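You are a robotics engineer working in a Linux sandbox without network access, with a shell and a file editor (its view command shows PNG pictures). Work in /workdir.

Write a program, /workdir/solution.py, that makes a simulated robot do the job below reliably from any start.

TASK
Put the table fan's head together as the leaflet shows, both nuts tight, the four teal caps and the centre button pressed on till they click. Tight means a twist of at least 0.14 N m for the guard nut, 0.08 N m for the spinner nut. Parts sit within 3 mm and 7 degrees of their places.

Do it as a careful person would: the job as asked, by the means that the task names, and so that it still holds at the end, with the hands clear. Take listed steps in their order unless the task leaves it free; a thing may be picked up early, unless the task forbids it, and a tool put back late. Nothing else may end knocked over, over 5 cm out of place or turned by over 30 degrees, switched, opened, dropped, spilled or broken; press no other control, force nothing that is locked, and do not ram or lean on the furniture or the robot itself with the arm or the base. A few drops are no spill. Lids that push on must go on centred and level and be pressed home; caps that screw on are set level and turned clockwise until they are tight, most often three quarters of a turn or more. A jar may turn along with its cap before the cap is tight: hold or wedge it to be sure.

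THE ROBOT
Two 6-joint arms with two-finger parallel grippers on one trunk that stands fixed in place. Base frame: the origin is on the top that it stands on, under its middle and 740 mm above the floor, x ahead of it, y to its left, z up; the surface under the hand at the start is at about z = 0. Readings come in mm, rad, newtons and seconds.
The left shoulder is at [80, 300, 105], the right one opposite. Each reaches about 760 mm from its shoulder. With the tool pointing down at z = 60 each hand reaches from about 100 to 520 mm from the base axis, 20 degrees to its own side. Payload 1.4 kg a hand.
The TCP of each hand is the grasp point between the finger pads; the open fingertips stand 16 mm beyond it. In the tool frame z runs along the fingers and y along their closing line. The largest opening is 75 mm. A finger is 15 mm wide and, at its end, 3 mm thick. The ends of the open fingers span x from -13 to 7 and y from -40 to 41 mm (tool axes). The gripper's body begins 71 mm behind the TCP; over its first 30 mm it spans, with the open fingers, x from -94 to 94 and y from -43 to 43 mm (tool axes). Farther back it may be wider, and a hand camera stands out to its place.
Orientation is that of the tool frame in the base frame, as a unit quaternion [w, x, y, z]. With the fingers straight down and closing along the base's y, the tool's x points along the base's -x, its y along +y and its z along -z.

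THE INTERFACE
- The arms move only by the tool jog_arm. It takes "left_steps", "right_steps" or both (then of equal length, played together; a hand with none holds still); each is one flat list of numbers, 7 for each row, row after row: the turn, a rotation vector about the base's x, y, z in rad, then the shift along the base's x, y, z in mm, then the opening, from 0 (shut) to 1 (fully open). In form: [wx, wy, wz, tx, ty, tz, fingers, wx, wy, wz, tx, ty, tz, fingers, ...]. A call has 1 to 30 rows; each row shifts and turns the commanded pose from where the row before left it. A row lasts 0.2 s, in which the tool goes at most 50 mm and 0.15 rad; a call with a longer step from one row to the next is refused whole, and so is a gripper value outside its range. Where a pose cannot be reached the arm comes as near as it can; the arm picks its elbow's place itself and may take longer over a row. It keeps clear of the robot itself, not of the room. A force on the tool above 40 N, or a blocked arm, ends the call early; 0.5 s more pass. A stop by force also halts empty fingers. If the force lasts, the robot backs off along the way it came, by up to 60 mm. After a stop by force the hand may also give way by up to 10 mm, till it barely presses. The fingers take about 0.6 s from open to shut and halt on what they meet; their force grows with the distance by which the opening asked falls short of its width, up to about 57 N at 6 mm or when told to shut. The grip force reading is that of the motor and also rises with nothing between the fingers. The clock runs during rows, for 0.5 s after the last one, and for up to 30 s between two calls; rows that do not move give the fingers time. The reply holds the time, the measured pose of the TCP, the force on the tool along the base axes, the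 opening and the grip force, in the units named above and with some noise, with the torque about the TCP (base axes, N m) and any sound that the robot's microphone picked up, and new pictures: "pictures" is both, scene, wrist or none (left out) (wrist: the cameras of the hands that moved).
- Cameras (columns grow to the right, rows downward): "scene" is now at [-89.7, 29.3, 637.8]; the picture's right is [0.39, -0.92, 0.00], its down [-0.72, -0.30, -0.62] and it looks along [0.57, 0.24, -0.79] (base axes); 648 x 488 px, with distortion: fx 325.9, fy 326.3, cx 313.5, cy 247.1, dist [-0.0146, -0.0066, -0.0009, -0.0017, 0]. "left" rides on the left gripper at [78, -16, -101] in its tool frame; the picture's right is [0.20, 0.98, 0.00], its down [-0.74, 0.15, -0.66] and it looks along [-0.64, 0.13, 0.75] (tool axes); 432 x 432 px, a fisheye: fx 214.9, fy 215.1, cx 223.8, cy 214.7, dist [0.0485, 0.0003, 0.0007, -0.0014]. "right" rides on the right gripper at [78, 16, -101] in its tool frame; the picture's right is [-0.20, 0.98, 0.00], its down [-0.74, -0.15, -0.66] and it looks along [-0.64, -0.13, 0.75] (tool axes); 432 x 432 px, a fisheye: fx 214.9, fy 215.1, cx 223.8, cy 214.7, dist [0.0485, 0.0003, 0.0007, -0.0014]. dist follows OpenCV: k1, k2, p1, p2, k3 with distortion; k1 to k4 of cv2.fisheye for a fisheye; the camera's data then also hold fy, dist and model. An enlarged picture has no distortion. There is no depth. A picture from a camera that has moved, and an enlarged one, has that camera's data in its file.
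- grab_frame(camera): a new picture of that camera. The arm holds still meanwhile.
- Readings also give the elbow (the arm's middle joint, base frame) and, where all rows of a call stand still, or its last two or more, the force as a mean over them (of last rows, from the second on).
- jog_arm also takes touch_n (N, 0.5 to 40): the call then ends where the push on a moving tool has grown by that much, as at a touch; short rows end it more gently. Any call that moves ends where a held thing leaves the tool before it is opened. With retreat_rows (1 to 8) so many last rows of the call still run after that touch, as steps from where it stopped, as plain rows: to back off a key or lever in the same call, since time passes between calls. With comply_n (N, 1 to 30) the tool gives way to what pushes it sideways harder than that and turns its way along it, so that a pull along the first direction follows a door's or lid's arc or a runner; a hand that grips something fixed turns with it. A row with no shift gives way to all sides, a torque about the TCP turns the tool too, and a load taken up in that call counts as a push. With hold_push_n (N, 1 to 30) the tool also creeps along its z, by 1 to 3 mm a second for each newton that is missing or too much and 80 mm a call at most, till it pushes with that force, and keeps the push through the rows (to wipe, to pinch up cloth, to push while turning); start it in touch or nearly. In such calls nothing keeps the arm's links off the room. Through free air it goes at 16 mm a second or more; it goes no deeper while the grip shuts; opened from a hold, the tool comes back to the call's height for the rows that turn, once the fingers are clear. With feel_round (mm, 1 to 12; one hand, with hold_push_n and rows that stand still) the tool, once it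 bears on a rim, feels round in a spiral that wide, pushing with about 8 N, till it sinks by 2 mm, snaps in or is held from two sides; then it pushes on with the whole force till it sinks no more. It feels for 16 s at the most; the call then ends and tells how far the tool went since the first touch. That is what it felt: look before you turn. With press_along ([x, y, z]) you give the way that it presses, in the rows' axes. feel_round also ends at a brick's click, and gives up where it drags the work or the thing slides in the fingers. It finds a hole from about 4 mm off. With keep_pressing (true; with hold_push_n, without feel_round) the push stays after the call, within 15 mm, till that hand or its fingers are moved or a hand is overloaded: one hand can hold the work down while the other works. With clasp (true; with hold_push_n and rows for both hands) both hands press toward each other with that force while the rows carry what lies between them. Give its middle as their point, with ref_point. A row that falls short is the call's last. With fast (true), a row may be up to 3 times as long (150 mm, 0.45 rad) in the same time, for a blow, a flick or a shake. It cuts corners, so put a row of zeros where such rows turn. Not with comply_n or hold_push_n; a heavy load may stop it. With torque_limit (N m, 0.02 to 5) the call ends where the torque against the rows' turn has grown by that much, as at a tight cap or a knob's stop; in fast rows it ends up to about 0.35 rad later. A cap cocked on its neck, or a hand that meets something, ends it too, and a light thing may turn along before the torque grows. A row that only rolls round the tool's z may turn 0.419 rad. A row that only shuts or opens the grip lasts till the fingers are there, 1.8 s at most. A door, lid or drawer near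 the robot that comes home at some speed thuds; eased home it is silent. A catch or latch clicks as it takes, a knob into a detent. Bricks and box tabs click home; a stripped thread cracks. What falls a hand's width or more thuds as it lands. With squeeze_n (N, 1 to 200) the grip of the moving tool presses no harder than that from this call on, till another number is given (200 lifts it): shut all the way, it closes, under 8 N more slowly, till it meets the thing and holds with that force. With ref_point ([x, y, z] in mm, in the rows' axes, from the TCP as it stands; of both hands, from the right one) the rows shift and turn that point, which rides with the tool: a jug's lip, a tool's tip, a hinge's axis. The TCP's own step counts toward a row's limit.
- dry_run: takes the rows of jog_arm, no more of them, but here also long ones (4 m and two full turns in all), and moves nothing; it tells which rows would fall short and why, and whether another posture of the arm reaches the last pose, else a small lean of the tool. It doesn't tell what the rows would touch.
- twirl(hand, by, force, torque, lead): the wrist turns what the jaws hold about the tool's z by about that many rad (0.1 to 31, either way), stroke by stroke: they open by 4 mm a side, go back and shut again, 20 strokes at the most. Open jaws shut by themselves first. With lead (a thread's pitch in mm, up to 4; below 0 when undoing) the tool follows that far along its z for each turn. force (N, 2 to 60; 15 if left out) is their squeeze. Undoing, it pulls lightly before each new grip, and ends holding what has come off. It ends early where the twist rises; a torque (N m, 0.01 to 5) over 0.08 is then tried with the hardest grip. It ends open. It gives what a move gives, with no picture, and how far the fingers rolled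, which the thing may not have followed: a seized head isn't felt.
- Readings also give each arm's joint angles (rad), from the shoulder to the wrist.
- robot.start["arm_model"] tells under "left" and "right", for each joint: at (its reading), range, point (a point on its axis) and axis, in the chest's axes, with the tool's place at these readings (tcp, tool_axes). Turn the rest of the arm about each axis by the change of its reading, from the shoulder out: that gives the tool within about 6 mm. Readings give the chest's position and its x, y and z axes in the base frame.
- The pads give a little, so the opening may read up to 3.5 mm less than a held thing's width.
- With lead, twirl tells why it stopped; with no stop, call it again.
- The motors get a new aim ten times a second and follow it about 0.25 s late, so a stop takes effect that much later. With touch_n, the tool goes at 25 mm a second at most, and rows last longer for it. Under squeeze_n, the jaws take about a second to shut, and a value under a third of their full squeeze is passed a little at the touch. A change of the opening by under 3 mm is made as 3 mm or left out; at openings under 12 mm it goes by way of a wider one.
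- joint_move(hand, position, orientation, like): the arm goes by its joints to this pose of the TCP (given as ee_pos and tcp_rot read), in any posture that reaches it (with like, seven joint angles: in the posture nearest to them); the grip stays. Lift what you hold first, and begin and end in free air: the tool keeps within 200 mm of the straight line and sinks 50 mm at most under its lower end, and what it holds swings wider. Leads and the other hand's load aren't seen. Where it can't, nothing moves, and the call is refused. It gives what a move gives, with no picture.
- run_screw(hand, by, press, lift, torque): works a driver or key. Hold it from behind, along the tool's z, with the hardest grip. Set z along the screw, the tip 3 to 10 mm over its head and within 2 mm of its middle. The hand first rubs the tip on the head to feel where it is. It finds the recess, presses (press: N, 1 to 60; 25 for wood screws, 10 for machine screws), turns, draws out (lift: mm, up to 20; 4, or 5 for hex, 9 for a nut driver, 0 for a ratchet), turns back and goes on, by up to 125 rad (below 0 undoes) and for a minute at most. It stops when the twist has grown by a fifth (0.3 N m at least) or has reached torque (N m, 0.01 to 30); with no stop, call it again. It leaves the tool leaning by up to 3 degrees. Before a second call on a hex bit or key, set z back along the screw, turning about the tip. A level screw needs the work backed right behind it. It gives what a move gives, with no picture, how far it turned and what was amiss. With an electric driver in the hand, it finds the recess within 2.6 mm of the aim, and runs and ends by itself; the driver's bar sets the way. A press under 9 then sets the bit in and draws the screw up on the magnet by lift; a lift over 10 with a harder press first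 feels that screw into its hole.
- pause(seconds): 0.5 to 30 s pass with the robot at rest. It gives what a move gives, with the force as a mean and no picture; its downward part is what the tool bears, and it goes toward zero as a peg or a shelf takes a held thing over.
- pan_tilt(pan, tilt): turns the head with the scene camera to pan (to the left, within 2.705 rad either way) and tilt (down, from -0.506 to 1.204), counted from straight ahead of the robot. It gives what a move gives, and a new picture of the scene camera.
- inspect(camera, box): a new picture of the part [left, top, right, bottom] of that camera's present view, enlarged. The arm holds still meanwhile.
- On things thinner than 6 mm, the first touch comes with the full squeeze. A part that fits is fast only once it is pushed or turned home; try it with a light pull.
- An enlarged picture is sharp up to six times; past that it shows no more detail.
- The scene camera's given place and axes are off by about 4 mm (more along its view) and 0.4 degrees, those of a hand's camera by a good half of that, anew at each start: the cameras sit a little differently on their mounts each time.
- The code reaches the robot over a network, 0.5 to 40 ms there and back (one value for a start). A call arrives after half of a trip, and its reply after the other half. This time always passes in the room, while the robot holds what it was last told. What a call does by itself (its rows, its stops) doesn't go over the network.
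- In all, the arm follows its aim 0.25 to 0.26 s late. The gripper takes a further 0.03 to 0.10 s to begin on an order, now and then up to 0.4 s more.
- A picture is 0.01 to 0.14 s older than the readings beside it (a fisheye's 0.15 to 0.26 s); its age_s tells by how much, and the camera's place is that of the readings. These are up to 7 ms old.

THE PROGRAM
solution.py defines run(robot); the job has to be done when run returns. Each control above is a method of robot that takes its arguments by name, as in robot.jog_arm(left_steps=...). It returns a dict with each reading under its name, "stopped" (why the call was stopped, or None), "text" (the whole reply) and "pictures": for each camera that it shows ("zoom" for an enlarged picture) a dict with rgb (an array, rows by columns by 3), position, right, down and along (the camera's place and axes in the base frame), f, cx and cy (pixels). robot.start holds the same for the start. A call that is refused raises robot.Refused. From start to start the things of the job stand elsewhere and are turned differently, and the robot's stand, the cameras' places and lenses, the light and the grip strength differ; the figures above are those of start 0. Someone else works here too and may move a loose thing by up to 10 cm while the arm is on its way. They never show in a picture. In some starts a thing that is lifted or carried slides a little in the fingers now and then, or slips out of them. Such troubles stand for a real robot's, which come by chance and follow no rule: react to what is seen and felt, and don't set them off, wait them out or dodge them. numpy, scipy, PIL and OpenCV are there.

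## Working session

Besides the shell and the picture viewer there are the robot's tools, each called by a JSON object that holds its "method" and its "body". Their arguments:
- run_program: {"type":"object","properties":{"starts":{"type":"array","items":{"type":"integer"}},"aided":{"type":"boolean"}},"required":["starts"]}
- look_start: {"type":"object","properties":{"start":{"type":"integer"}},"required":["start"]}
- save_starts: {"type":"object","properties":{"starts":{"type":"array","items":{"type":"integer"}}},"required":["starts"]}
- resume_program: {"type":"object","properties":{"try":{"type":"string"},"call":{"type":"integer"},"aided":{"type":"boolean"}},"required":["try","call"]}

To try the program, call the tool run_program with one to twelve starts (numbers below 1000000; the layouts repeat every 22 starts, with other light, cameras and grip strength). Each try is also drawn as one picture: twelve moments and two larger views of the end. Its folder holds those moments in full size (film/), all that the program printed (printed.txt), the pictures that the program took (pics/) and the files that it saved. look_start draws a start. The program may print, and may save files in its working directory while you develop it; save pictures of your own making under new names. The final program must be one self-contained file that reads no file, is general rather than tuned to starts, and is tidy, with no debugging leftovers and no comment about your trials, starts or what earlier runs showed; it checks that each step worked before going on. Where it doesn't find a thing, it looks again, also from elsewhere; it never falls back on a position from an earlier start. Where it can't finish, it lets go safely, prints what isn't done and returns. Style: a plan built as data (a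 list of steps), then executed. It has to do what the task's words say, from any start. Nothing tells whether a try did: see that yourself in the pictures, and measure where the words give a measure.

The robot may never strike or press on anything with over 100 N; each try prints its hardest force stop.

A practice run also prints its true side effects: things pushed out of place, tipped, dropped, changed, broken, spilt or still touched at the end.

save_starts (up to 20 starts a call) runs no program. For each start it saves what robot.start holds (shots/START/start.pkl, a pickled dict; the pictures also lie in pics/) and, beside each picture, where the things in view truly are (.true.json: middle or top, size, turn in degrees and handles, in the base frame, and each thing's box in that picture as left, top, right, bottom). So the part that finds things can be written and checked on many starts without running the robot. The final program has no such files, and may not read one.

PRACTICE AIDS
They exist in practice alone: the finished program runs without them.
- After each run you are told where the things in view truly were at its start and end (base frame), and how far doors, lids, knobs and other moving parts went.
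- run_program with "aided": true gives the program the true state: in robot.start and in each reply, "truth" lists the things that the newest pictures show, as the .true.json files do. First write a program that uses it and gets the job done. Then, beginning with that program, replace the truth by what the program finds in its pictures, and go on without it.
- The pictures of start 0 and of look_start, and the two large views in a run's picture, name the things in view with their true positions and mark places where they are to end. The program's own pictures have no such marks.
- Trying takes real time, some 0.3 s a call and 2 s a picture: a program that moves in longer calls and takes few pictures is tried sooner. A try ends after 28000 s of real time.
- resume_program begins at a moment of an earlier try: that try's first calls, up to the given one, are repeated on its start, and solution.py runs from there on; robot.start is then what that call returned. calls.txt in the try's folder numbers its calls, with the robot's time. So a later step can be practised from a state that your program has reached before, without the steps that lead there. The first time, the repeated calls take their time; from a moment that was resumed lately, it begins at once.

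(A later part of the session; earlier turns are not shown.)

```bash
cd /workdir; cut -c1-170 runs/032_start2/log.txt | head -150
```

```text
[0] == find the housing call 2 t1 wall1 cpu1
[2] housing 0.83 0.72 [462.00 102.00 11.00] [479.99 90.26 -5.13] -5.551571978376705
[2] == learn the arm's errors call 7 t3 wall6 cpu1
[4] fingers 0.44 [0.05 -0.20 1.85]
[5]  cal 0.76 [0.94 9.89 -18.52 1.03 4.62 -0.37]
[6]  cal 0.75 [15.90 8.24 4.44 0.48 -0.31 -0.12]
[7]  cal 0.76 [-0.48 2.20 -1.00 0.32 0.27 0.40]
[8]  cal 0.77 [1.60 0.73 1.08 -0.46 0.01 -0.12]
[9]  cal 0.79 [1.43 -1.93 0.53 -0.09 -0.04 -0.06]
[10]  cal 0.73 [1.18 -0.18 0.04 -0.19 -0.03 0.11]
[11]  cal 0.79 [-1.19 0.02 0.22 0.12 0.21 -0.02]
[12]  cal 0.73 [1.42 -0.40 0.04 -0.06 -0.15 0.16]
[13]  cal 0.76 [-0.24 -0.87 0.02 0.05 0.05 -0.08]
[13] == find the parts call 50 t36 wall36 cpu3
[14] spot rear guard 0.75 [782.00 68.00 11.00]
[16]  lying rear guard 0.68 605 [785.71 66.73 9.89] [3.71 -1.27 -1.11 0.06 -0.08 -1.73]
[16] spot propeller 0.72 [656.00 260.00 11.00]
[18]  lying propeller 0.76 352 [657.19 260.23 11.78] [1.19 0.23 0.78 0.21 0.11 37.21]
[18] spot guard nut 0.61 [492.00 190.00 11.00]
[20]  lying guard nut 0.52 385 [490.32 189.69 11.04] [-1.68 -0.31 0.04 -0.41 0.04 -9.36]
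[20] spot cap 0.98 [490.00 266.00 11.00]
[21]  lying cap 0.93 183 [489.62 267.54 11.87] [-0.38 1.54 0.87 0.10 0.03 1.38]
[21] spot ring stand 0.34 [730.00 308.00 11.00]
[22]  lying ring stand 0.09 109 [728.05 307.16 10.82] [-1.95 -0.84 -0.18 0.01 -0.00 -2.02]
[22] spot ring stand 0.30 [490.00 318.00 11.00]
[23]  lying ring stand 0.06 86 [493.31 313.01 10.96] [3.31 -4.99 -0.04 0.01 0.00 0.83]
[23] spot spacer 0.67 [552.00 250.00 19.00]
[24]  lying spacer 0.84 135 [551.26 250.74 18.86] [-0.74 0.74 -0.14 0.00 -0.05 -1.75]
[25] spot front guard 0.53 [272.00 80.00 11.00]
[27]  lying front guard 0.69 617 [270.41 81.29 11.02] [-1.59 1.29 0.02 -0.11 -0.09 -1.88]
[27] spot spinner nut 0.90 [414.00 116.00 11.00]
[29]  lying spinner nut 0.80 241 [414.43 117.78 11.08] [0.43 1.78 0.08 0.06 0.23 13.09]
[29] spot cap 0.99 [330.00 198.00 11.00]
[30]  lying cap 0.89 122 [330.29 199.54 11.76] [0.29 1.54 0.76 -0.02 0.02 -0.74]
[30] spot cap 0.99 [372.00 236.00 11.00]
[31]  lying cap 0.88 122 [371.41 237.03 11.46] [-0.59 1.03 0.46 -0.01 -0.01 1.05]
[31] spot cap 0.88 [338.00 260.00 11.00]
[32]  lying cap 0.83 113 [339.30 260.97 11.42] [1.30 0.97 0.42 0.03 0.00 1.84]
[33] spot button 0.94 [250.00 270.00 11.00]
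[34]  lying button 0.88 225 [251.38 270.08 12.05] [1.38 0.08 1.05 -0.02 -0.01 3.35]
[34] spot ring stand 0.81 [270.00 238.00 11.00]
[35]  lying ring stand 0.52 166 [270.63 238.24 11.40] [0.63 0.24 0.40 0.01 -0.08 -1.64]
[36] == clear the way for the guards call 83 t56 wall65 cpu8
[36] == put the rear guard on call 83 t56 wall66 cpu9
[36] way rear guard merit 29.7 [-14.14 55.00]
[38]  lying rear guard 0.64 392 [790.82 64.64 8.92] [5.11 -2.10 -0.97 0.17 0.15 0.08]
[40]  lying rear guard 0.56 489 [790.34 64.50 9.02] [-0.48 -0.14 0.10 0.29 0.28 -0.01]
[40]  down t72 tip [727.43 130.04 42.81] az-14.0 lean55.2 w28.1 g0.0 F [-3.00 0.80 0.20] M [0.01 0.05 -0.02]
[40]  shut t73 tip [727.59 130.80 43.22] az-14.0 lean55.2 w4.7 g50.4 F [-1.12 0.37 -0.24] M [0.00 0.03 0.00]
[41]  held 0.67 [-0.02 -0.61 -0.83 0.23 0.04 0.71] 4.7
[42]  held 0.70 [0.12 0.12 -0.17 -0.00 0.10 -1.20] 4.7
[43]  host 0.71 [0.77 -1.31 0.94 0.13 -0.22 -0.02]
[43]  miss [1.70 -5.46 7.03 -0.57 -0.99 1.19]
[44]  held 0.67 [0.18 0.03 0.04 0.06 -0.01 -0.13] 4.7
[45]  host 0.72 [1.29 -1.54 1.39 -0.03 -0.26 0.02]
[45]  miss [0.52 0.65 -0.01 0.10 0.07 0.20]
[46]  held 0.69 [-0.00 -0.03 -0.02 -0.01 0.00 -0.05] 4.7
[47]  host 0.71 [1.29 -1.54 1.37 -0.03 -0.25 -0.00]
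[47]  miss [0.70 0.67 -38.01 0.11 0.08 0.24]
[48]  held 0.68 [-0.08 0.15 -0.03 -0.02 0.01 0.04] 4.7
[49]  host 0.70 [2.62 -0.46 1.28 0.02 -0.18 0.18]
[49]  miss [1.25 1.58 0.67 0.24 0.00 0.02]
[50]  held 0.68 [0.03 -0.03 0.01 0.01 0.00 0.07] 4.7
[51]  host 0.70 [2.64 -0.64 1.52 -0.01 -0.19 0.04]
[51]  miss [0.55 0.33 -0.62 -0.17 0.07 0.10]
[52]  held 0.68 [-0.02 -0.01 0.00 -0.00 0.01 -0.06] 4.7
[53]  host 0.71 [2.61 -0.64 1.53 -0.02 -0.18 0.02]
[53]  miss [0.61 0.34 -14.61 -0.17 0.08 0.16]
[54]  held 0.67 [0.14 0.09 -0.04 -0.00 0.02 0.11] 4.7
[55]  host 0.60 [3.54 -2.15 3.00 0.07 -0.25 0.15]
[55]  miss [-0.51 -1.34 1.22 0.05 0.18 -0.03]
[56]  held 0.69 [-0.07 0.04 -0.03 0.02 0.01 0.05] 4.7
[57]  host 0.71 [2.52 -1.55 1.40 0.02 -0.06 -0.15]
[57]  miss [-1.21 -0.33 -0.50 -0.15 0.30 -0.51]
[58]  held 0.66 [0.06 0.15 -0.05 -0.00 0.03 0.03] 4.7
[59]  host 0.73 [2.70 -0.80 1.30 -0.04 -0.09 0.07]
[59]  miss [0.10 1.14 -0.53 0.13 0.06 0.10]
[60]  held 0.66 [0.02 -0.03 -0.04 -0.02 0.03 -0.08] 4.7
[61]  host 0.72 [2.61 -0.85 1.34 0.11 -0.12 0.06]
[61]  miss [-0.08 -0.57 0.43 0.15 -0.14 0.13]
[61]  lowered t107 tip [461.32 156.50 111.12] az-13.3 lean55.9 w4.7 g49.5 F [-0.48 0.27 0.66] M [-0.04 0.00 -0.01]
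[62]  held 0.69 [-0.08 -0.01 0.01 0.01 -0.01 0.13] 4.7
[63]  host 0.70 [2.44 -1.58 0.75 0.18 -0.06 -0.16]
[63]  over [0.65 1.34 3.05]
[63]  lowered t112 tip [461.60 155.96 108.74] az-13.9 lean55.6 w4.7 g50.0 F [0.12 -0.06 -0.41] M [0.06 -0.01 -0.04]
[64]  held 0.67 [0.37 0.28 -0.02 0.00 0.02 0.20] 4.7
[65]  host 0.68 [2.46 -1.61 1.04 0.08 -0.11 -0.08]
[65]  over [0.48 0.27 0.15]
[65]  open t114 tip [462.04 156.30 109.01] az-13.9 lean55.8 w27.7 g0.1 F [0.39 -0.41 -0.19] M [0.03 0.02 0.01]
[67]  host 0.60 [2.49 0.09 1.09 0.08 -0.09 0.20]
[67]  on rear guard 0.57 [0.57 -0.14 1.11] tilt 0.0 yaw -0.1
[67] == start the guard nut call 159 t115 wall165 cpu14
[67] way guard nut merit 23.5 [-74.38 49.00]
[69]  lying guard nut 0.69 329 [494.23 187.87 10.05] [3.91 -1.82 -0.98 -0.17 -0.30 0.42]
[71]  lying guard nut 0.69 438 [494.46 185.59 9.66] [0.24 -2.28 -0.39 0.06 -0.15 -0.40]
[71]  down t128 tip [494.38 185.57 13.10] az-74.5 lean49.0 w52.6 g0.1 F [0.10 0.10 0.10] M [0.00 0.06 -0.01]
[71]  shut t129 tip [495.00 186.97 13.06] az-74.2 lean49.0 w38.5 g29.2 F [0.25 0.40 0.10] M [0.03 -0.06 0.01]
[72]  held 0.72 [2.02 0.01 0.31 0.00 0.05 0.87] 38.5
[72] !! start the guard nut: no free way for the hand
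[72] == start the guard nut call 175 t131 wall183 cpu17
[72] !! start the guard nut: no free way for the hand
[72] == start the guard nut call 178 t133 wall186 cpu17
[72] !! start the guard nut: no free way for the hand
[72] == start the guard nut call 181 t136 wall189 cpu18
[72] !! start the guard nut: no free way for the hand
[72] == take the hand clear call 184 t138 wall192 cpu18
[72] aside guard nut [495.49 185.20 20.73] [434.00 234.00 11.00]
[72]    >> ['stopped in row 14 (left hand): the held thing left the tool; the commanded pose is now the measured one']
[72] !! take the hand clear: the arm was stopped: stopped in row 14 (left hand): the held thing left the tool
[72] == take the hand clear call 187 t144 wall198 cpu19
[73] spot guard nut 0.91 [436.00 228.00 11.00]
[75]  lying guard nut 0.57 412 [437.82 228.85 10.84] [1.82 0.85 -0.16 -0.05 -0.46 -27.62]
[76] !! Not done: start the guard nut; tighten the guard nut; put the spacer on; put the propeller on; start the spinner nut; tighten the spinner nut; put the front guard
[76] == end wall208 cpu20
```

View /workdir/runs/032_start5/film.png

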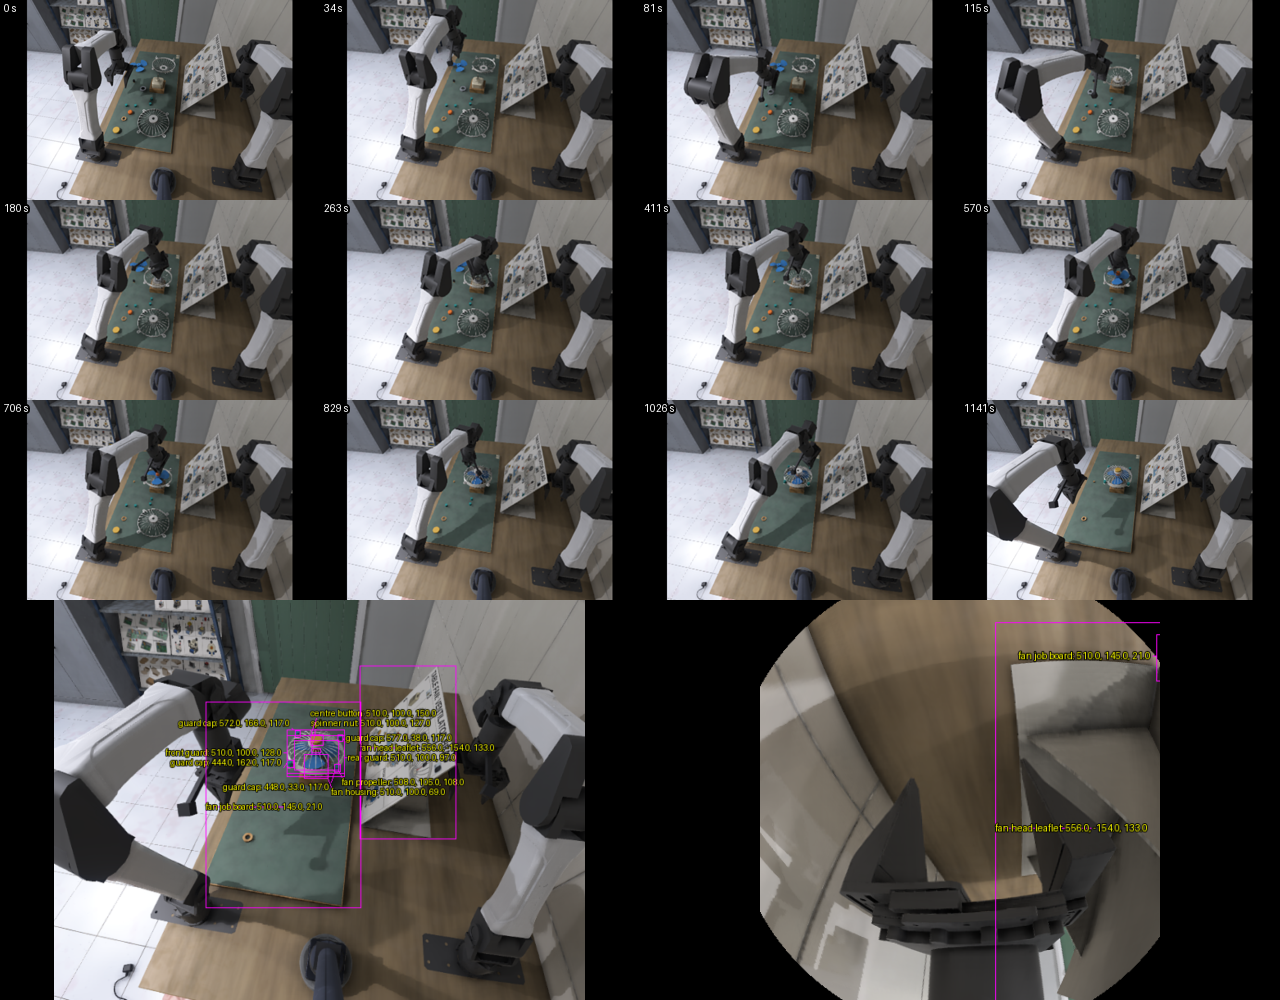

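```bash
cd /workdir/dev; wc -l *.py; cat mk.sh; cat a_geom.py b_mesh.py
```

```text
    97 a_geom.py
    87 b_mesh.py
    98 base.py
   220 c_view.py
    43 cal1.py
    29 cal2.py
     4 cal3.py
    87 d_parts.py
    16 dv.py
    27 e1.py
    19 e2.py
    30 e3.py
    15 e4.py
   126 e_arm.py
    18 f1.py
    41 f2.py
    45 f3.py
    30 f4.py
    13 f5.py
    20 f6.py
    22 f7.py
    42 f8.py
    16 f9.py
   163 f_hand.py
   109 g_room.py
    98 g_spot.py
   131 h_bench.py
   151 h_find.py
   249 i_grip.py
   250 j_fit.py
    40 kin.py
    22 lay.py
    11 mont.py
    62 n_plan.py
    18 reach.py
    12 reach2.py
    17 t1.py
     9 t2.py
    22 t3.py
    19 t4.py
    24 t5.py
    55 tools.py
    21 x1.py
    18 x2.py
    21 x3.py
    13 x4.py
    61 x_debug.py
  2741 total
#!/bin/sh
cd /workdir/dev; cat [a-n]_*.py x_debug.py "$@" > ../solution.py; python -c "import ast;ast.parse(open('/workdir/solution.py').read())"
"""Puts the head of a table fan together with the left arm and its hand camera.

Lengths are in mm and angles in rad; a pose is a 4 x 4 matrix.
"""
import math

import cv2
import numpy as np
from scipy.spatial.transform import Rotation

DEG = math.pi / 180
UP = np.array([0.0, 0.0, 1.0])


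# ---------------------------------------------------------------- geometry

def skew(v):
    return np.array([[0, -v[2], v[1]], [v[2], 0, -v[0]], [-v[1], v[0], 0]], float)


def turn(v):
    """Rotation matrix of a rotation vector."""
    angle = math.sqrt(v[0] ** 2 + v[1] ** 2 + v[2] ** 2)
    if angle < 1e-12:
        return np.eye(3)
    k = skew(v) / angle
    return np.eye(3) + math.sin(angle) * k + (1 - math.cos(angle)) * k @ k


def turn_of(rot):
    """Rotation vector of a rotation matrix."""
    v = np.array([rot[2, 1] - rot[1, 2], rot[0, 2] - rot[2, 0], rot[1, 0] - rot[0, 1]]) / 2
    sin, cos = np.linalg.norm(v), (rot[0, 0] + rot[1, 1] + rot[2, 2] - 1) / 2
    if cos < -0.9:
        return Rotation.from_matrix(rot[:3, :3]).as_rotvec()
    return v if sin < 1e-9 else v * math.atan2(sin, cos) / sin


def pose(place=(0, 0, 0), rot=None):
    out = np.eye(4)
    out[:3, 3] = place
    if rot is not None:
        out[:3, :3] = rot
    return out


def upright(place, yaw=0.0):
    return pose(place, turn([0, 0, yaw]))


def inverse(t):
    return pose(-t[:3, :3].T @ t[:3, 3], t[:3, :3].T)


def carry(t, points):
    return np.asarray(points, float) @ t[:3, :3].T + t[:3, 3]


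def nudged(t, step):
    """The pose shifted by step[:3] and turned about its own origin by step[3:], in outer axes."""
    return pose(t[:3, 3] + step[:3], turn(step[3:]) @ t[:3, :3])


def shifted(t, by):
    return pose(t[:3, 3] + by, t[:3, :3])


def gap(a, b):
    """The step that nudges pose b to pose a."""
    return np.r_[a[:3, 3] - b[:3, 3], turn_of(a[:3, :3] @ b[:3, :3].T)]


def yaw_of(t):
    return math.atan2(t[1, 0] - t[0, 1], t[0, 0] + t[1, 1])


def tilt_of(t):
    return math.acos(min(1.0, t[2, 2]))


def wrap(angle, period=2 * math.pi):
    return (angle + period / 2) % period - period / 2


def heading(angle):
    return np.array([math.cos(angle), math.sin(angle), 0.0])


def leaning(azimuth, lean):
    """Tool axes with a level closing line and the fingers leaning from straight down toward the azimuth."""
    return turn([0, 0, azimuth]) @ turn([0, -lean, 0]) @ np.diag([-1.0, 1.0, -1.0])



def rotation_of(axes):
    """The rotation nearest to the one whose x, y and z axes are listed."""
    return Rotation.from_matrix(np.array(axes, float).T).as_matrix()

# ---------------------------------------------------------------- shapes

class Mesh:
    """Skins of quads, each stretched over a stack of rings that run anticlockwise.

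    tone is the way in which the thing's colour mostly differs from what lies behind it.
    """

    def __init__(self, *stacks, tone=(0, 0, 0)):
        self.tone = np.array(tone, float)
        points, quads, edges, count, faces = [], [], [], 0, 0
        for rings in stacks:
            rings = np.asarray(rings, float)
            m, n = rings.shape[:2]
            at = count + np.arange(m * n).reshape(m, n)
            face = faces + np.arange((m - 1) * n).reshape(m - 1, n)
            after, before = np.roll(at, -1, 1), np.roll(face, 1, 1)
            quads.append(np.stack([at[:-1], after[:-1], after[1:], at[1:]], -1).reshape(-1, 4))
            edges.append(np.stack([at[:-1], at[1:], before, face], -1).reshape(-1, 4))
            edges.append(np.stack([at[1:-1], after[1:-1], face[:-1], face[1:]], -1).reshape(-1, 4))
            if np.allclose(rings[0], rings[-1]):
                edges.append(np.stack([at[0], after[0], face[-1], face[0]], -1))
            points.append(rings.reshape(-1, 3))
            count, faces = count + m * n, faces + face.size
        self.points, self.quads, self.edges = np.vstack(points), np.vstack(quads), np.vstack(edges)
        corner = self.points[self.quads]
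        normal = np.cross(corner[:, 2] - corner[:, 0], corner[:, 3] - corner[:, 1])
        self.normals = normal / np.maximum(np.linalg.norm(normal, axis=1, keepdims=True), 1e-9)
        self.sharp = (self.normals[self.edges[:, 2]] * self.normals[self.edges[:, 3]]).sum(1) < 0.85

    def facing(self, eye):
        return ((eye - self.points[self.quads[:, 0]]) * self.normals).sum(1) > 1e-6

    def contour(self, eye, spacing):
        """Samples on the outlines and creases that face the eye: both ends, the share between, an outline's way out."""
        front = self.facing(eye)
        a, b = front[self.edges[:, 2]], front[self.edges[:, 3]]
        drawn = (a != b) | (a & self.sharp)
        ends = self.edges[drawn, :2]
        out = (self.normals[self.edges[drawn, 2:]].sum(1) * (a != b)[drawn, None])
        ray = self.points[ends] - eye
        ray /= np.linalg.norm(ray, axis=2, keepdims=True)
        run = np.r_[0, np.cumsum(np.linalg.norm(ray[:, 1] - ray[:, 0], axis=1))]
        marks = np.arange(spacing / 2, run[-1], spacing)
        k = np.searchsorted(run, marks) - 1
        return ends[k], (marks - run[k]) / (run[k + 1] - run[k]), out[k]

    def hides(self, eye, points, slack=0.4):
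        """Which of the points lie behind this mesh."""
        front = self.facing(eye)
        corner, normal = self.points[self.quads[front]] - eye, self.normals[front]
        ray = (points - eye).astype(np.float32)
        inside = np.ones((len(ray), len(corner)), bool)
        for k in range(4):
            inside &= ray @ np.cross(corner[:, k], corner[:, k - 1]).T.astype(np.float32) >= 0
        i, j = np.nonzero(inside)
        share = (corner[j, 0] * normal[j]).sum(1) / np.minimum((ray[i] * normal[j]).sum(1), -1e-9)
        hidden = np.zeros(len(ray), bool)
        hidden[i[(1 - share) * np.linalg.norm(ray[i], axis=1) > slack]] = True
        return hidden


def lathe(profile, sides=24, at=(0, 0), phase=0.0):
    """Rings of a round body; the profile (radius, height) runs from the foot outward and up."""
    angle = phase + np.arange(sides) * 2 * math.pi / sides
    return [np.c_[at[0] + r * np.cos(angle), at[1] + r * np.sin(angle), np.full(sides, z)] for r, z in profile]


def square(profile, corner=0.0, steps=1):
    """Rings of a square body with the profile (half width, height) and rounded corners."""
    rings, widest = [], max(half for half, _ in profile)
    for half, z in profile:
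        radius = max(0.0, corner - (widest - half))
        angle = np.array([(k + (j / (steps - 1) if steps > 1 else 0.5)) * math.pi / 2
                          for k in range(4) for j in range(steps)])
        sign = np.repeat([[1, 1], [-1, 1], [-1, -1], [1, -1]], steps, 0)
        rings.append(np.c_[sign * (half - radius) + radius * np.c_[np.cos(angle), np.sin(angle)], np.full(len(angle), z)])
    return rings


def lobed(profile, lobes=10, sides=60):
    """Rings of a knurled body with the profile (radius, depth of the grooves, height)."""
    angle = np.arange(sides) * 2 * math.pi / sides
    groove = (1 - np.cos(lobes * angle)) / 2
    return [np.c_[(r - depth * groove) * np.cos(angle), (r - depth * groove) * np.sin(angle), np.full(sides, z)]
            for r, depth, z in profile]
```

```bash
cd /workdir/dev; cat c_view.py d_parts.py
```

```text
# ---------------------------------------------------------------- pictures

class View:
    """A picture with its lens and the camera's pose."""

    def __init__(self, picture, camera):
        self.rgb, self.camera = np.asarray(picture["rgb"]), camera
        self.focal = np.array([picture["f"], picture.get("fy", picture["f"])], float)
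        self.middle = np.array([picture["cx"], picture["cy"]], float)
        self.fisheye = list(picture["dist"]) if picture.get("model") == "fisheye" else None
        self.size = np.array(self.rgb.shape[1::-1])
        self._slopes, self.edge_maps = None, {}

    @property
    def eye(self):
        return self.camera[:3, 3]

    def pixels(self, points):
        local = (np.asarray(points, float) - self.eye) @ self.camera[:3, :3]
        flat, depth = local[..., :2], local[..., 2:]
        if self.fisheye is None:
            return self.middle + self.focal * flat / np.maximum(depth, 1e-3)
        off = np.maximum(np.linalg.norm(flat, axis=-1, keepdims=True), 1e-9)
        return self.middle + self.focal * flat / off * self._bent(np.minimum(np.arctan2(off, depth), 1.6))

    def _bent(self, angle):
        return angle * (1 + sum(k * angle ** (2 * i + 2) for i, k in enumerate(self.fisheye)))

    def rays(self, pixels):
        flat = (np.asarray(pixels, float) - self.middle) / self.focal
        off = np.maximum(np.linalg.norm(flat, axis=-1, keepdims=True), 1e-9)
        table = np.linspace(0, 1.6, 400)
        angle = np.arctan(off) if self.fisheye is None else np.interp(off, self._bent(table), table)
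        return np.concatenate([flat / off * np.sin(angle), np.cos(angle)], -1) @ self.camera[:3, :3].T

    def on_level(self, pixels, z):
        ray = self.rays(pixels)
        return self.eye + ray * (z - self.eye[2]) / np.minimum(ray[..., 2:], -1e-3)

    def shows(self, pixels, border=3):
        inside = ((pixels >= border) & (pixels <= self.size - 1 - border)).all(-1)
        if self.fisheye is not None:
            inside &= np.linalg.norm(pixels - self.middle, axis=-1) < 1.08 * self.focal[0]
        return inside

    def scale(self, point):
        """Pixels per mm at the point."""
        ray = point - self.eye
        a = np.cross(ray, self.camera[:3, 1])
        b = np.cross(ray, a)
        u = self.pixels([point, point + a / np.linalg.norm(a), point + b / np.linalg.norm(b)])
        return math.sqrt(abs(np.linalg.det(u[1:] - u[0])))

    @property
    def slopes(self):
        """Slopes of the colours along the columns and the rows, and a gain that lifts those in dark places."""
        if self._slopes is None:
            level = cv2.GaussianBlur(self.rgb.astype(np.float32), (0, 0), 0.9)
            light = cv2.GaussianBlur(level.mean(2), (0, 0), 2.0) + 6
            gain = 25 / (light * np.percentile(light, 60))
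            self._slopes = [cv2.Sobel(level, cv2.CV_32F, *order, ksize=3) / 8 for order in ((1, 0), (0, 1))] + [gain]
        return self._slopes


def sample(image, pixels):
    pixels = np.asarray(pixels, np.float32)
    return cv2.remap(image, pixels[..., 0], pixels[..., 1], cv2.INTER_LINEAR)


class Contour:
    """The visible edges of a posed mesh in a view, as samples with their normals in the picture."""

    def __init__(self, view, mesh, at, screens=(), pitch=5.0):
        eye = carry(inverse(at), view.eye)
        middle = mesh.points.mean(0)
        spacing = pitch / view.scale(carry(at, middle)) / np.linalg.norm(middle - eye)
        ends, share, out = mesh.contour(eye, spacing)
        a, b = mesh.points[ends[:, 0]], mesh.points[ends[:, 1]]
        local = a + (b - a) * share[:, None]
        world = carry(at, local)
        pixels = view.pixels(world)
        keep = view.shows(pixels)
        keep[keep] = ~mesh.hides(eye, local[keep])
        for other, there in screens:
            back = inverse(there)
            keep[keep] = ~other.hides(carry(back, view.eye), carry(back, world[keep]), -1.0)
        along = view.pixels(carry(at, local + (b - a) * 0.01)) - pixels
        along /= np.maximum(np.linalg.norm(along, axis=1, keepdims=True), 1e-12)
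        normals = along @ [[0, 1], [-1, 0]]
        outward = np.sign(((view.pixels(carry(at, local + out * 0.01)) - pixels) * normals).sum(1))
        self.ends, self.share, self.local, self.pixels = ends[keep], share[keep], local[keep], pixels[keep]
        self.normals = (normals * np.where(outward < 0, -1, 1)[:, None])[keep]
        self.outline, self.tone = (out.any(1) & mesh.tone.any())[keep], mesh.tone

    def __len__(self):
        return len(self.pixels)


def edge_strength(across, along):
    """How clear an edge is, 0 to 1, from the squared slopes across and along it."""
    power = np.maximum(across - 2.5 * along, 0)
    return power / (power + 0.06)


def nearest_edges(view, contour, reach):
    """For each sample the offset along its normal to the likeliest edge, and how clear that is."""
    offsets = np.arange(-reach - 0.5, reach + 0.6, 0.5)
    n = contour.normals[:, None]
    spots = contour.pixels[:, None] + n * offsets[:, None]
    gx, gy, gain = (sample(slope, spots) for slope in view.slopes)
    change = gx * n[..., :1] + gy * n[..., 1:]
    across = (change ** 2).sum(-1)
    along = ((gy * n[..., :1] - gx * n[..., 1:]) ** 2).sum(-1)
    peak = (across[:, 1:-1] >= across[:, :-2]) & (across[:, 1:-1] > across[:, 2:])
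    fitting = np.where(contour.outline[:, None] & (change @ contour.tone > 0), 0.3, 1.0)
    clear = (edge_strength(across * gain, along * gain) * fitting)[:, 1:-1] * peak
    best = np.argmax(clear * np.exp(-(offsets[1:-1] / reach) ** 2), 1)
    row = np.arange(len(best))
    before, top, after = (np.sqrt(across[row, best + k]) for k in range(3))
    fine = np.clip(0.5 * (before - after) / np.minimum(before - 2 * top + after, -1e-9), -0.5, 0.5)
    return offsets[best + 1] + 0.5 * fine, clear[row, best]


def best_shift(view, contour, reach):
    """The shift of the contour in the picture, within reach, that lays it on the most edges, and its score."""
    step = max(1, int(round(reach / 14)))
    span, margin = int(reach // step), 14 * step + 8
    key = (step, tuple(contour.tone))
    if key not in view.edge_maps:
        gx, gy, gain = view.slopes
        xx, xy, yy = ((a * b).sum(-1) * gain for a, b in ((gx, gx), (gx, gy), (gy, gy)))
        tx, ty = gx @ contour.tone, gy @ contour.tone
        maps = {}
        for kind in range(12):
            c, s = math.cos(kind * math.pi / 12), math.sin(kind * math.pi / 12)
            across = c * c * xx + 2 * c * s * xy + s * s * yy
            clear = edge_strength(across, xx + yy - across)
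            rising = c * tx + s * ty > 0
            for name, share in (((kind, False), 1.0), ((kind, True), 1 - 0.7 * rising), ((kind + 12, True), 0.3 + 0.7 * rising)):
                wide = cv2.dilate((clear * share).astype(np.float32), np.ones((step | 1, step | 1), np.uint8))
                maps[name] = np.pad(cv2.GaussianBlur(wide, (0, 0), 0.6 * step), margin)
            maps[kind + 12, False] = maps[kind, False]
        view.edge_maps[key] = maps
    kinds = np.rint(np.arctan2(contour.normals[:, 1], contour.normals[:, 0]) * 12 / math.pi).astype(int) % 24
    corners = np.rint(contour.pixels).astype(int) + margin - span * step
    wide = 2 * span * step + 1
    score = np.zeros((2 * span + 1,) * 2, np.float32)
    for kind, outline, (x, y) in zip(kinds, contour.outline, corners):
        score += view.edge_maps[key][kind, bool(outline)][y:y + wide:step, x:x + wide:step]
    y, x = np.unravel_index(np.argmax(score), score.shape)
    return np.array([x - span, y - span]) * step, score[y, x] / (len(contour) + 10)


class Fit:
    """A pose found in pictures: its information matrix and the share of the contour that lies on edges."""

    def __init__(self, at, information, quality, count):
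        self.at, self.information, self.quality, self.count = at, information, quality, count


def refine(views, mesh, at, prior, sigma, screens=(), reaches=(6, 4, 2.5, 2)):
    """Lays the mesh on the edges of the views; sigma says how far the pose may lie from the prior one."""
    stiff = np.diag(1 / np.asarray(sigma, float) ** 2)
    information, quality, count = np.zeros((6, 6)), 0.0, 0
    for reach in reaches:
        found = []
        for view in views:
            contour = Contour(view, mesh, at, screens)
            if len(contour) > 3:
                offset, clear = nearest_edges(view, contour, reach)
                found.append((view, contour, (contour.pixels * contour.normals).sum(1) + offset, clear))
        if not found:
            break
        clear = np.concatenate([f[3] for f in found])

        def misses(t):
            return np.concatenate([(v.pixels(carry(t, c.local)) * c.normals).sum(1) - aim for v, c, aim, _ in found])

        miss = misses(at)
        tiny = np.diag([1e-2] * 3 + [1e-4] * 3)
        slope = np.stack([(misses(nudged(at, d)) - miss) / d.max() for d in tiny], 1)
        for width in (1.0, 0.7, 0.5, 0.4):
            weight = clear / (1 + (miss / (width * reach)) ** 2) ** 2
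            information = slope.T @ (slope * weight[:, None]) / 4
            step = np.linalg.solve(information + stiff, stiff @ gap(prior, at) - slope.T @ (weight * miss) / 4)
            at = nudged(at, step)
            miss = misses(at)
        quality, count = float(np.mean((clear > 0.25) & (np.abs(miss) < 1.2))), len(miss)
    return Fit(at, information, quality, count)


def slide(view, mesh, at, reach, screens, level):
    """The pose moved across the view, by up to reach pixels, onto the most edges, and its score."""
    contour = Contour(view, mesh, at, screens, 7.0)
    if len(contour) < 8:
        return at, 0.0
    shift, score = best_shift(view, contour, reach)
    point = carry(at, contour.local.mean(0))
    pixel = view.pixels(point) + shift
    if level:
        return shifted(at, view.on_level(pixel, point[2]) - point), score
    ray = (point - view.eye) / np.linalg.norm(point - view.eye)
    swing = turn(np.cross(ray, view.rays(pixel)))
    return pose(view.eye - swing @ view.eye, swing) @ at, score


def locate(view, mesh, guesses, reach, sigma, screens=(), level=False, keep=3):
    """Finds the mesh within reach (mm) of one of the guessed poses; with level, it slides at the guess's height."""
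    span = int(np.clip(reach * view.scale(carry(guesses[0], mesh.points.mean(0))), 3, 110))
    starts = []
    for guess in guesses:
        at, score = slide(view, mesh, guess, span, screens, level)
        if span > 24:
            at, score = slide(view, mesh, at, 22, screens, level)
        starts.append((score, at, guess))
    starts.sort(key=lambda start: -start[0])
    fits = [refine([view], mesh, at, guess, sigma, screens, (8, 6, 4, 3, 2)) for _, at, guess in starts[:keep]]
    return max(fits, key=lambda fit: fit.quality)



# ---------------------------------------------------------------- the parts, each about the middle of its foot

WHITE, BLACK = (1, 1, 1), (-1, -1, -1)
PEG_SHOULDER, REAR_GUARD_FOOT, FRONT_GUARD_FOOT = 8.0, 62.0, 34.0
PIN_CIRCLE = 91.0
PIN_PLACES = [PIN_CIRCLE * heading((k + 0.5) * math.pi / 2) for k in range(4)]
BLADE = np.array([(14.1, -4.9, 3.0), (39.4, -17.5, 1.4), (54.2, -16.5, 2.4), (63.4, -6.4, 4.8), (66.1, 12.7, 8.5),
                  (59.9, 29.9, 12.6), (48.7, 41.0, 15.5), (38.4, 41.7, 16.8), (29.4, 32.2, 15.8), (21.3, 17.8, 13.5),
                  (12.8, 8.6, 11.1)])
BANDS = list(zip((22, 40, 52, 60, 66, 71, 75, 78), (40, 52, 60, 66, 71, 75, 78, 80)))


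def dome(radius, hub, depth):
    """How far a guard's wires lie off its rim."""
    return depth * math.sqrt(1 - (max(radius - hub, 0) / (80 - hub)) ** 2)


def housing_mesh():
    body = square([(0, 0), (32, 0), (32, 59)], 11.7, 4) + square([(29.5, 62), (0, 62)], 11.5, 4)
    return Mesh(body, square([(12, 62), (12, 64.5), (0, 64.5)]), lathe([(10, 64.5), (10, 77), (0, 77)]),
                lathe([(3, 77), (3, 114), (2, 115), (0, 115)], 16), square([(44.5, 0), (44.5, 30), (32.3, 30), (32.3, 0)]))


def rear_guard_mesh():
    rim = lathe([(27, 0), (27, 3)])
    hole = [np.c_[12.4 * ring[:, :2] / np.abs(ring[:, :2]).max(1, keepdims=True), ring[:, 2]] for ring in rim]
    pins = [lathe([(0, 31), (8, 31), (8, 34), (3, 34), (3, 47), (2, 48), (0, 48)], 16, at) for at in PIN_PLACES]
    return Mesh(lathe([(79, 24), (81, 24), (81, 34), (79, 34), (79, 24)], 32), [hole[0], *rim, hole[1], hole[0]], *pins, tone=WHITE)


def front_guard_mesh():
    hub = lathe([(6.2, 33), (22, 33), (22, 41), (21, 42), (7.2, 42), (6.2, 41), (6.2, 33)])
    eyes = [lathe([(3.4, 0), (8, 0), (8, 3), (3.4, 3), (3.4, 0)], 16, at) for at in PIN_PLACES]
    return Mesh(lathe([(79, 0), (81, 0), (81, 10), (79, 10), (79, 0)], 32), hub, *eyes, tone=WHITE)


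def propeller_mesh():
    middle, thick = np.tile(BLADE.mean(0), (len(BLADE), 1)), 1.6 * UP
    blades = [[carry(upright((0, 0, 0), k * 120 * DEG), ring) for ring in (middle - thick, BLADE - thick, BLADE, middle)]
              for k in range(3)]
    return Mesh(lathe([(3.2, 0), (15, 0), (15, 19.2), (14.2, 20), (3.2, 20), (3.2, 0)]), *blades, tone=(-1, 0, 1))


def finger_mesh(width):
    """Both fingers in the tool's frame, from sections (z, least and greatest x, inner and outer y)."""
    sections = [(-58, -95, 8.7, 2.9, 2.9), (-58, -95, 8.7, 2.9, 25), (-28, -40.6, 8.2, 1.4, 13.2), (-12.8, -27.5, 8, 0, 7.2),
                (15, -5.4, 7.5, 0, 2.8), (16, -4, 6.7, 0.1, 2.3), (16, 0, 0, 1, 1)]
    rings = np.array([[(x0, y0, z), (x1, y0, z), (x1, y1, z), (x0, y1, z)] for z, x0, x1, y0, y1 in sections]) + [0, width / 2, 0]
    return Mesh(rings, rings[:, ::-1] * [1, -1, 1], tone=BLACK)


class Kind:
    """A sort of part. Its bulk is a list of upright rings (x, y, inner and outer radius, foot, top); it looks alike
    again after a turn by period."""

    def __init__(self, name, mesh, bulk, period=None):
        self.name, self.mesh, self.bulk, self.period = name, mesh, np.array(bulk, float), period
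        self.height = self.bulk[:, 5].max()
        self.radius = (np.hypot(*self.bulk[:, :2].T) + self.bulk[:, 3]).max()


HOUSING = Kind("housing", housing_mesh(),
               [(0, 0, 0, 45, 0, 30), *[(x, y, 0, 15, 0, 30) for x in (-33, 33) for y in (-33, 33)], (0, 0, 0, 41, 0, 62),
                (0, 0, 0, 10, 0, 77), (0, 0, 0, 3, 0, 115)], 90 * DEG)
REAR_GUARD = Kind("rear guard", rear_guard_mesh(),
                  [(0, 0, 0, 27, 0, 3), *[(0, 0, inner, outer, 23 - dome(inner, 27, 22), 25 - dome(outer, 27, 22)) for inner, outer in BANDS],
                   (0, 0, 79, 81, 24, 34), *[(*at[:2], 0, 8, 30, 34) for at in PIN_PLACES],
                   *[(*at[:2], 0, 3, 34, 48) for at in PIN_PLACES]], 90 * DEG)
FRONT_GUARD = Kind("front guard", front_guard_mesh(),
                   [(0, 0, 0, 22, 33, 42), *[(0, 0, 0, outer, 0, 11 + dome((inner + outer) / 2, 22, 26)) for inner, outer in BANDS],
                    (0, 0, 0, 81, 0, 10), *[(*at[:2], 0, 8, 0, 3) for at in PIN_PLACES]], 90 * DEG)
PROPELLER = Kind("propeller", propeller_mesh(),
                 [(0, 0, 0, 15, 0, 20), *[(*carry(upright((0, 0, 0), k * 120 * DEG), (x, y, 0))[:2], 0, r, 0, top)
                                         for k in range(3) for x, y, r, top in ((45, 25, 18, 17), (48, 0, 19, 10), (22, 5, 11, 13))]],
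                 120 * DEG)
GUARD_NUT = Kind("guard nut", Mesh(lobed([(10.6, 0, 0), (19.1, 1.4, 0), (20, 1.4, 0.9), (20, 1.4, 11.1), (19.1, 1.4, 12), (10.6, 0, 12), (10.6, 0, 0)]),
                                   tone=(1, 0.3, 1)), [(0, 0, 10, 20, 0, 12)], 36 * DEG)
SPINNER_NUT = Kind("spinner nut", Mesh(lobed([(0, 0, 0), (13, 1, 0), (13, 1, 8.8), (12.4, 0, 8.81), (12.4, 0, 12.9), (8.4, 0, 17), (0, 0, 17)]),
                                       tone=(1, 0, -1)), [(0, 0, 0, 13, 0, 17)], 36 * DEG)
SPACER = Kind("spacer", Mesh(lathe([(3.3, 0), (7.5, 0), (7.5, 10), (4.1, 10), (3.3, 9.2), (3.3, 0)]), tone=BLACK), [(0, 0, 0, 7.5, 0, 10)])
CAP = Kind("cap", Mesh(lathe([(0, 0), (7.5, 0), (7.5, 13), (6.5, 14), (0, 14)]), tone=(-1, 0.5, 0.5)), [(0, 0, 0, 7.5, 0, 14)])
BUTTON = Kind("button", Mesh(lathe([(0, 0), (6, 0), (6, 5.4), (17, 5.4), (17, 12), (15, 14), (0, 14)], 32), tone=(1, 0.5, -1)),
              [(0, 0, 0, 17, 0, 14)])
STAND = Kind("ring stand", Mesh(lathe([(6.5, 0), (13, 0), (13, 8), (6.5, 8), (6.5, 0)]), tone=(1, 0.3, -0.5)), [(0, 0, 0, 13, 0, 8)])
PEG = Kind("peg", Mesh(lathe([(0, 0), (6, 0), (6, 8), (0, 8)])), [(0, 0, 0, 6, 0, 8), (0, 0, 0, 3, 0, 16)])
```

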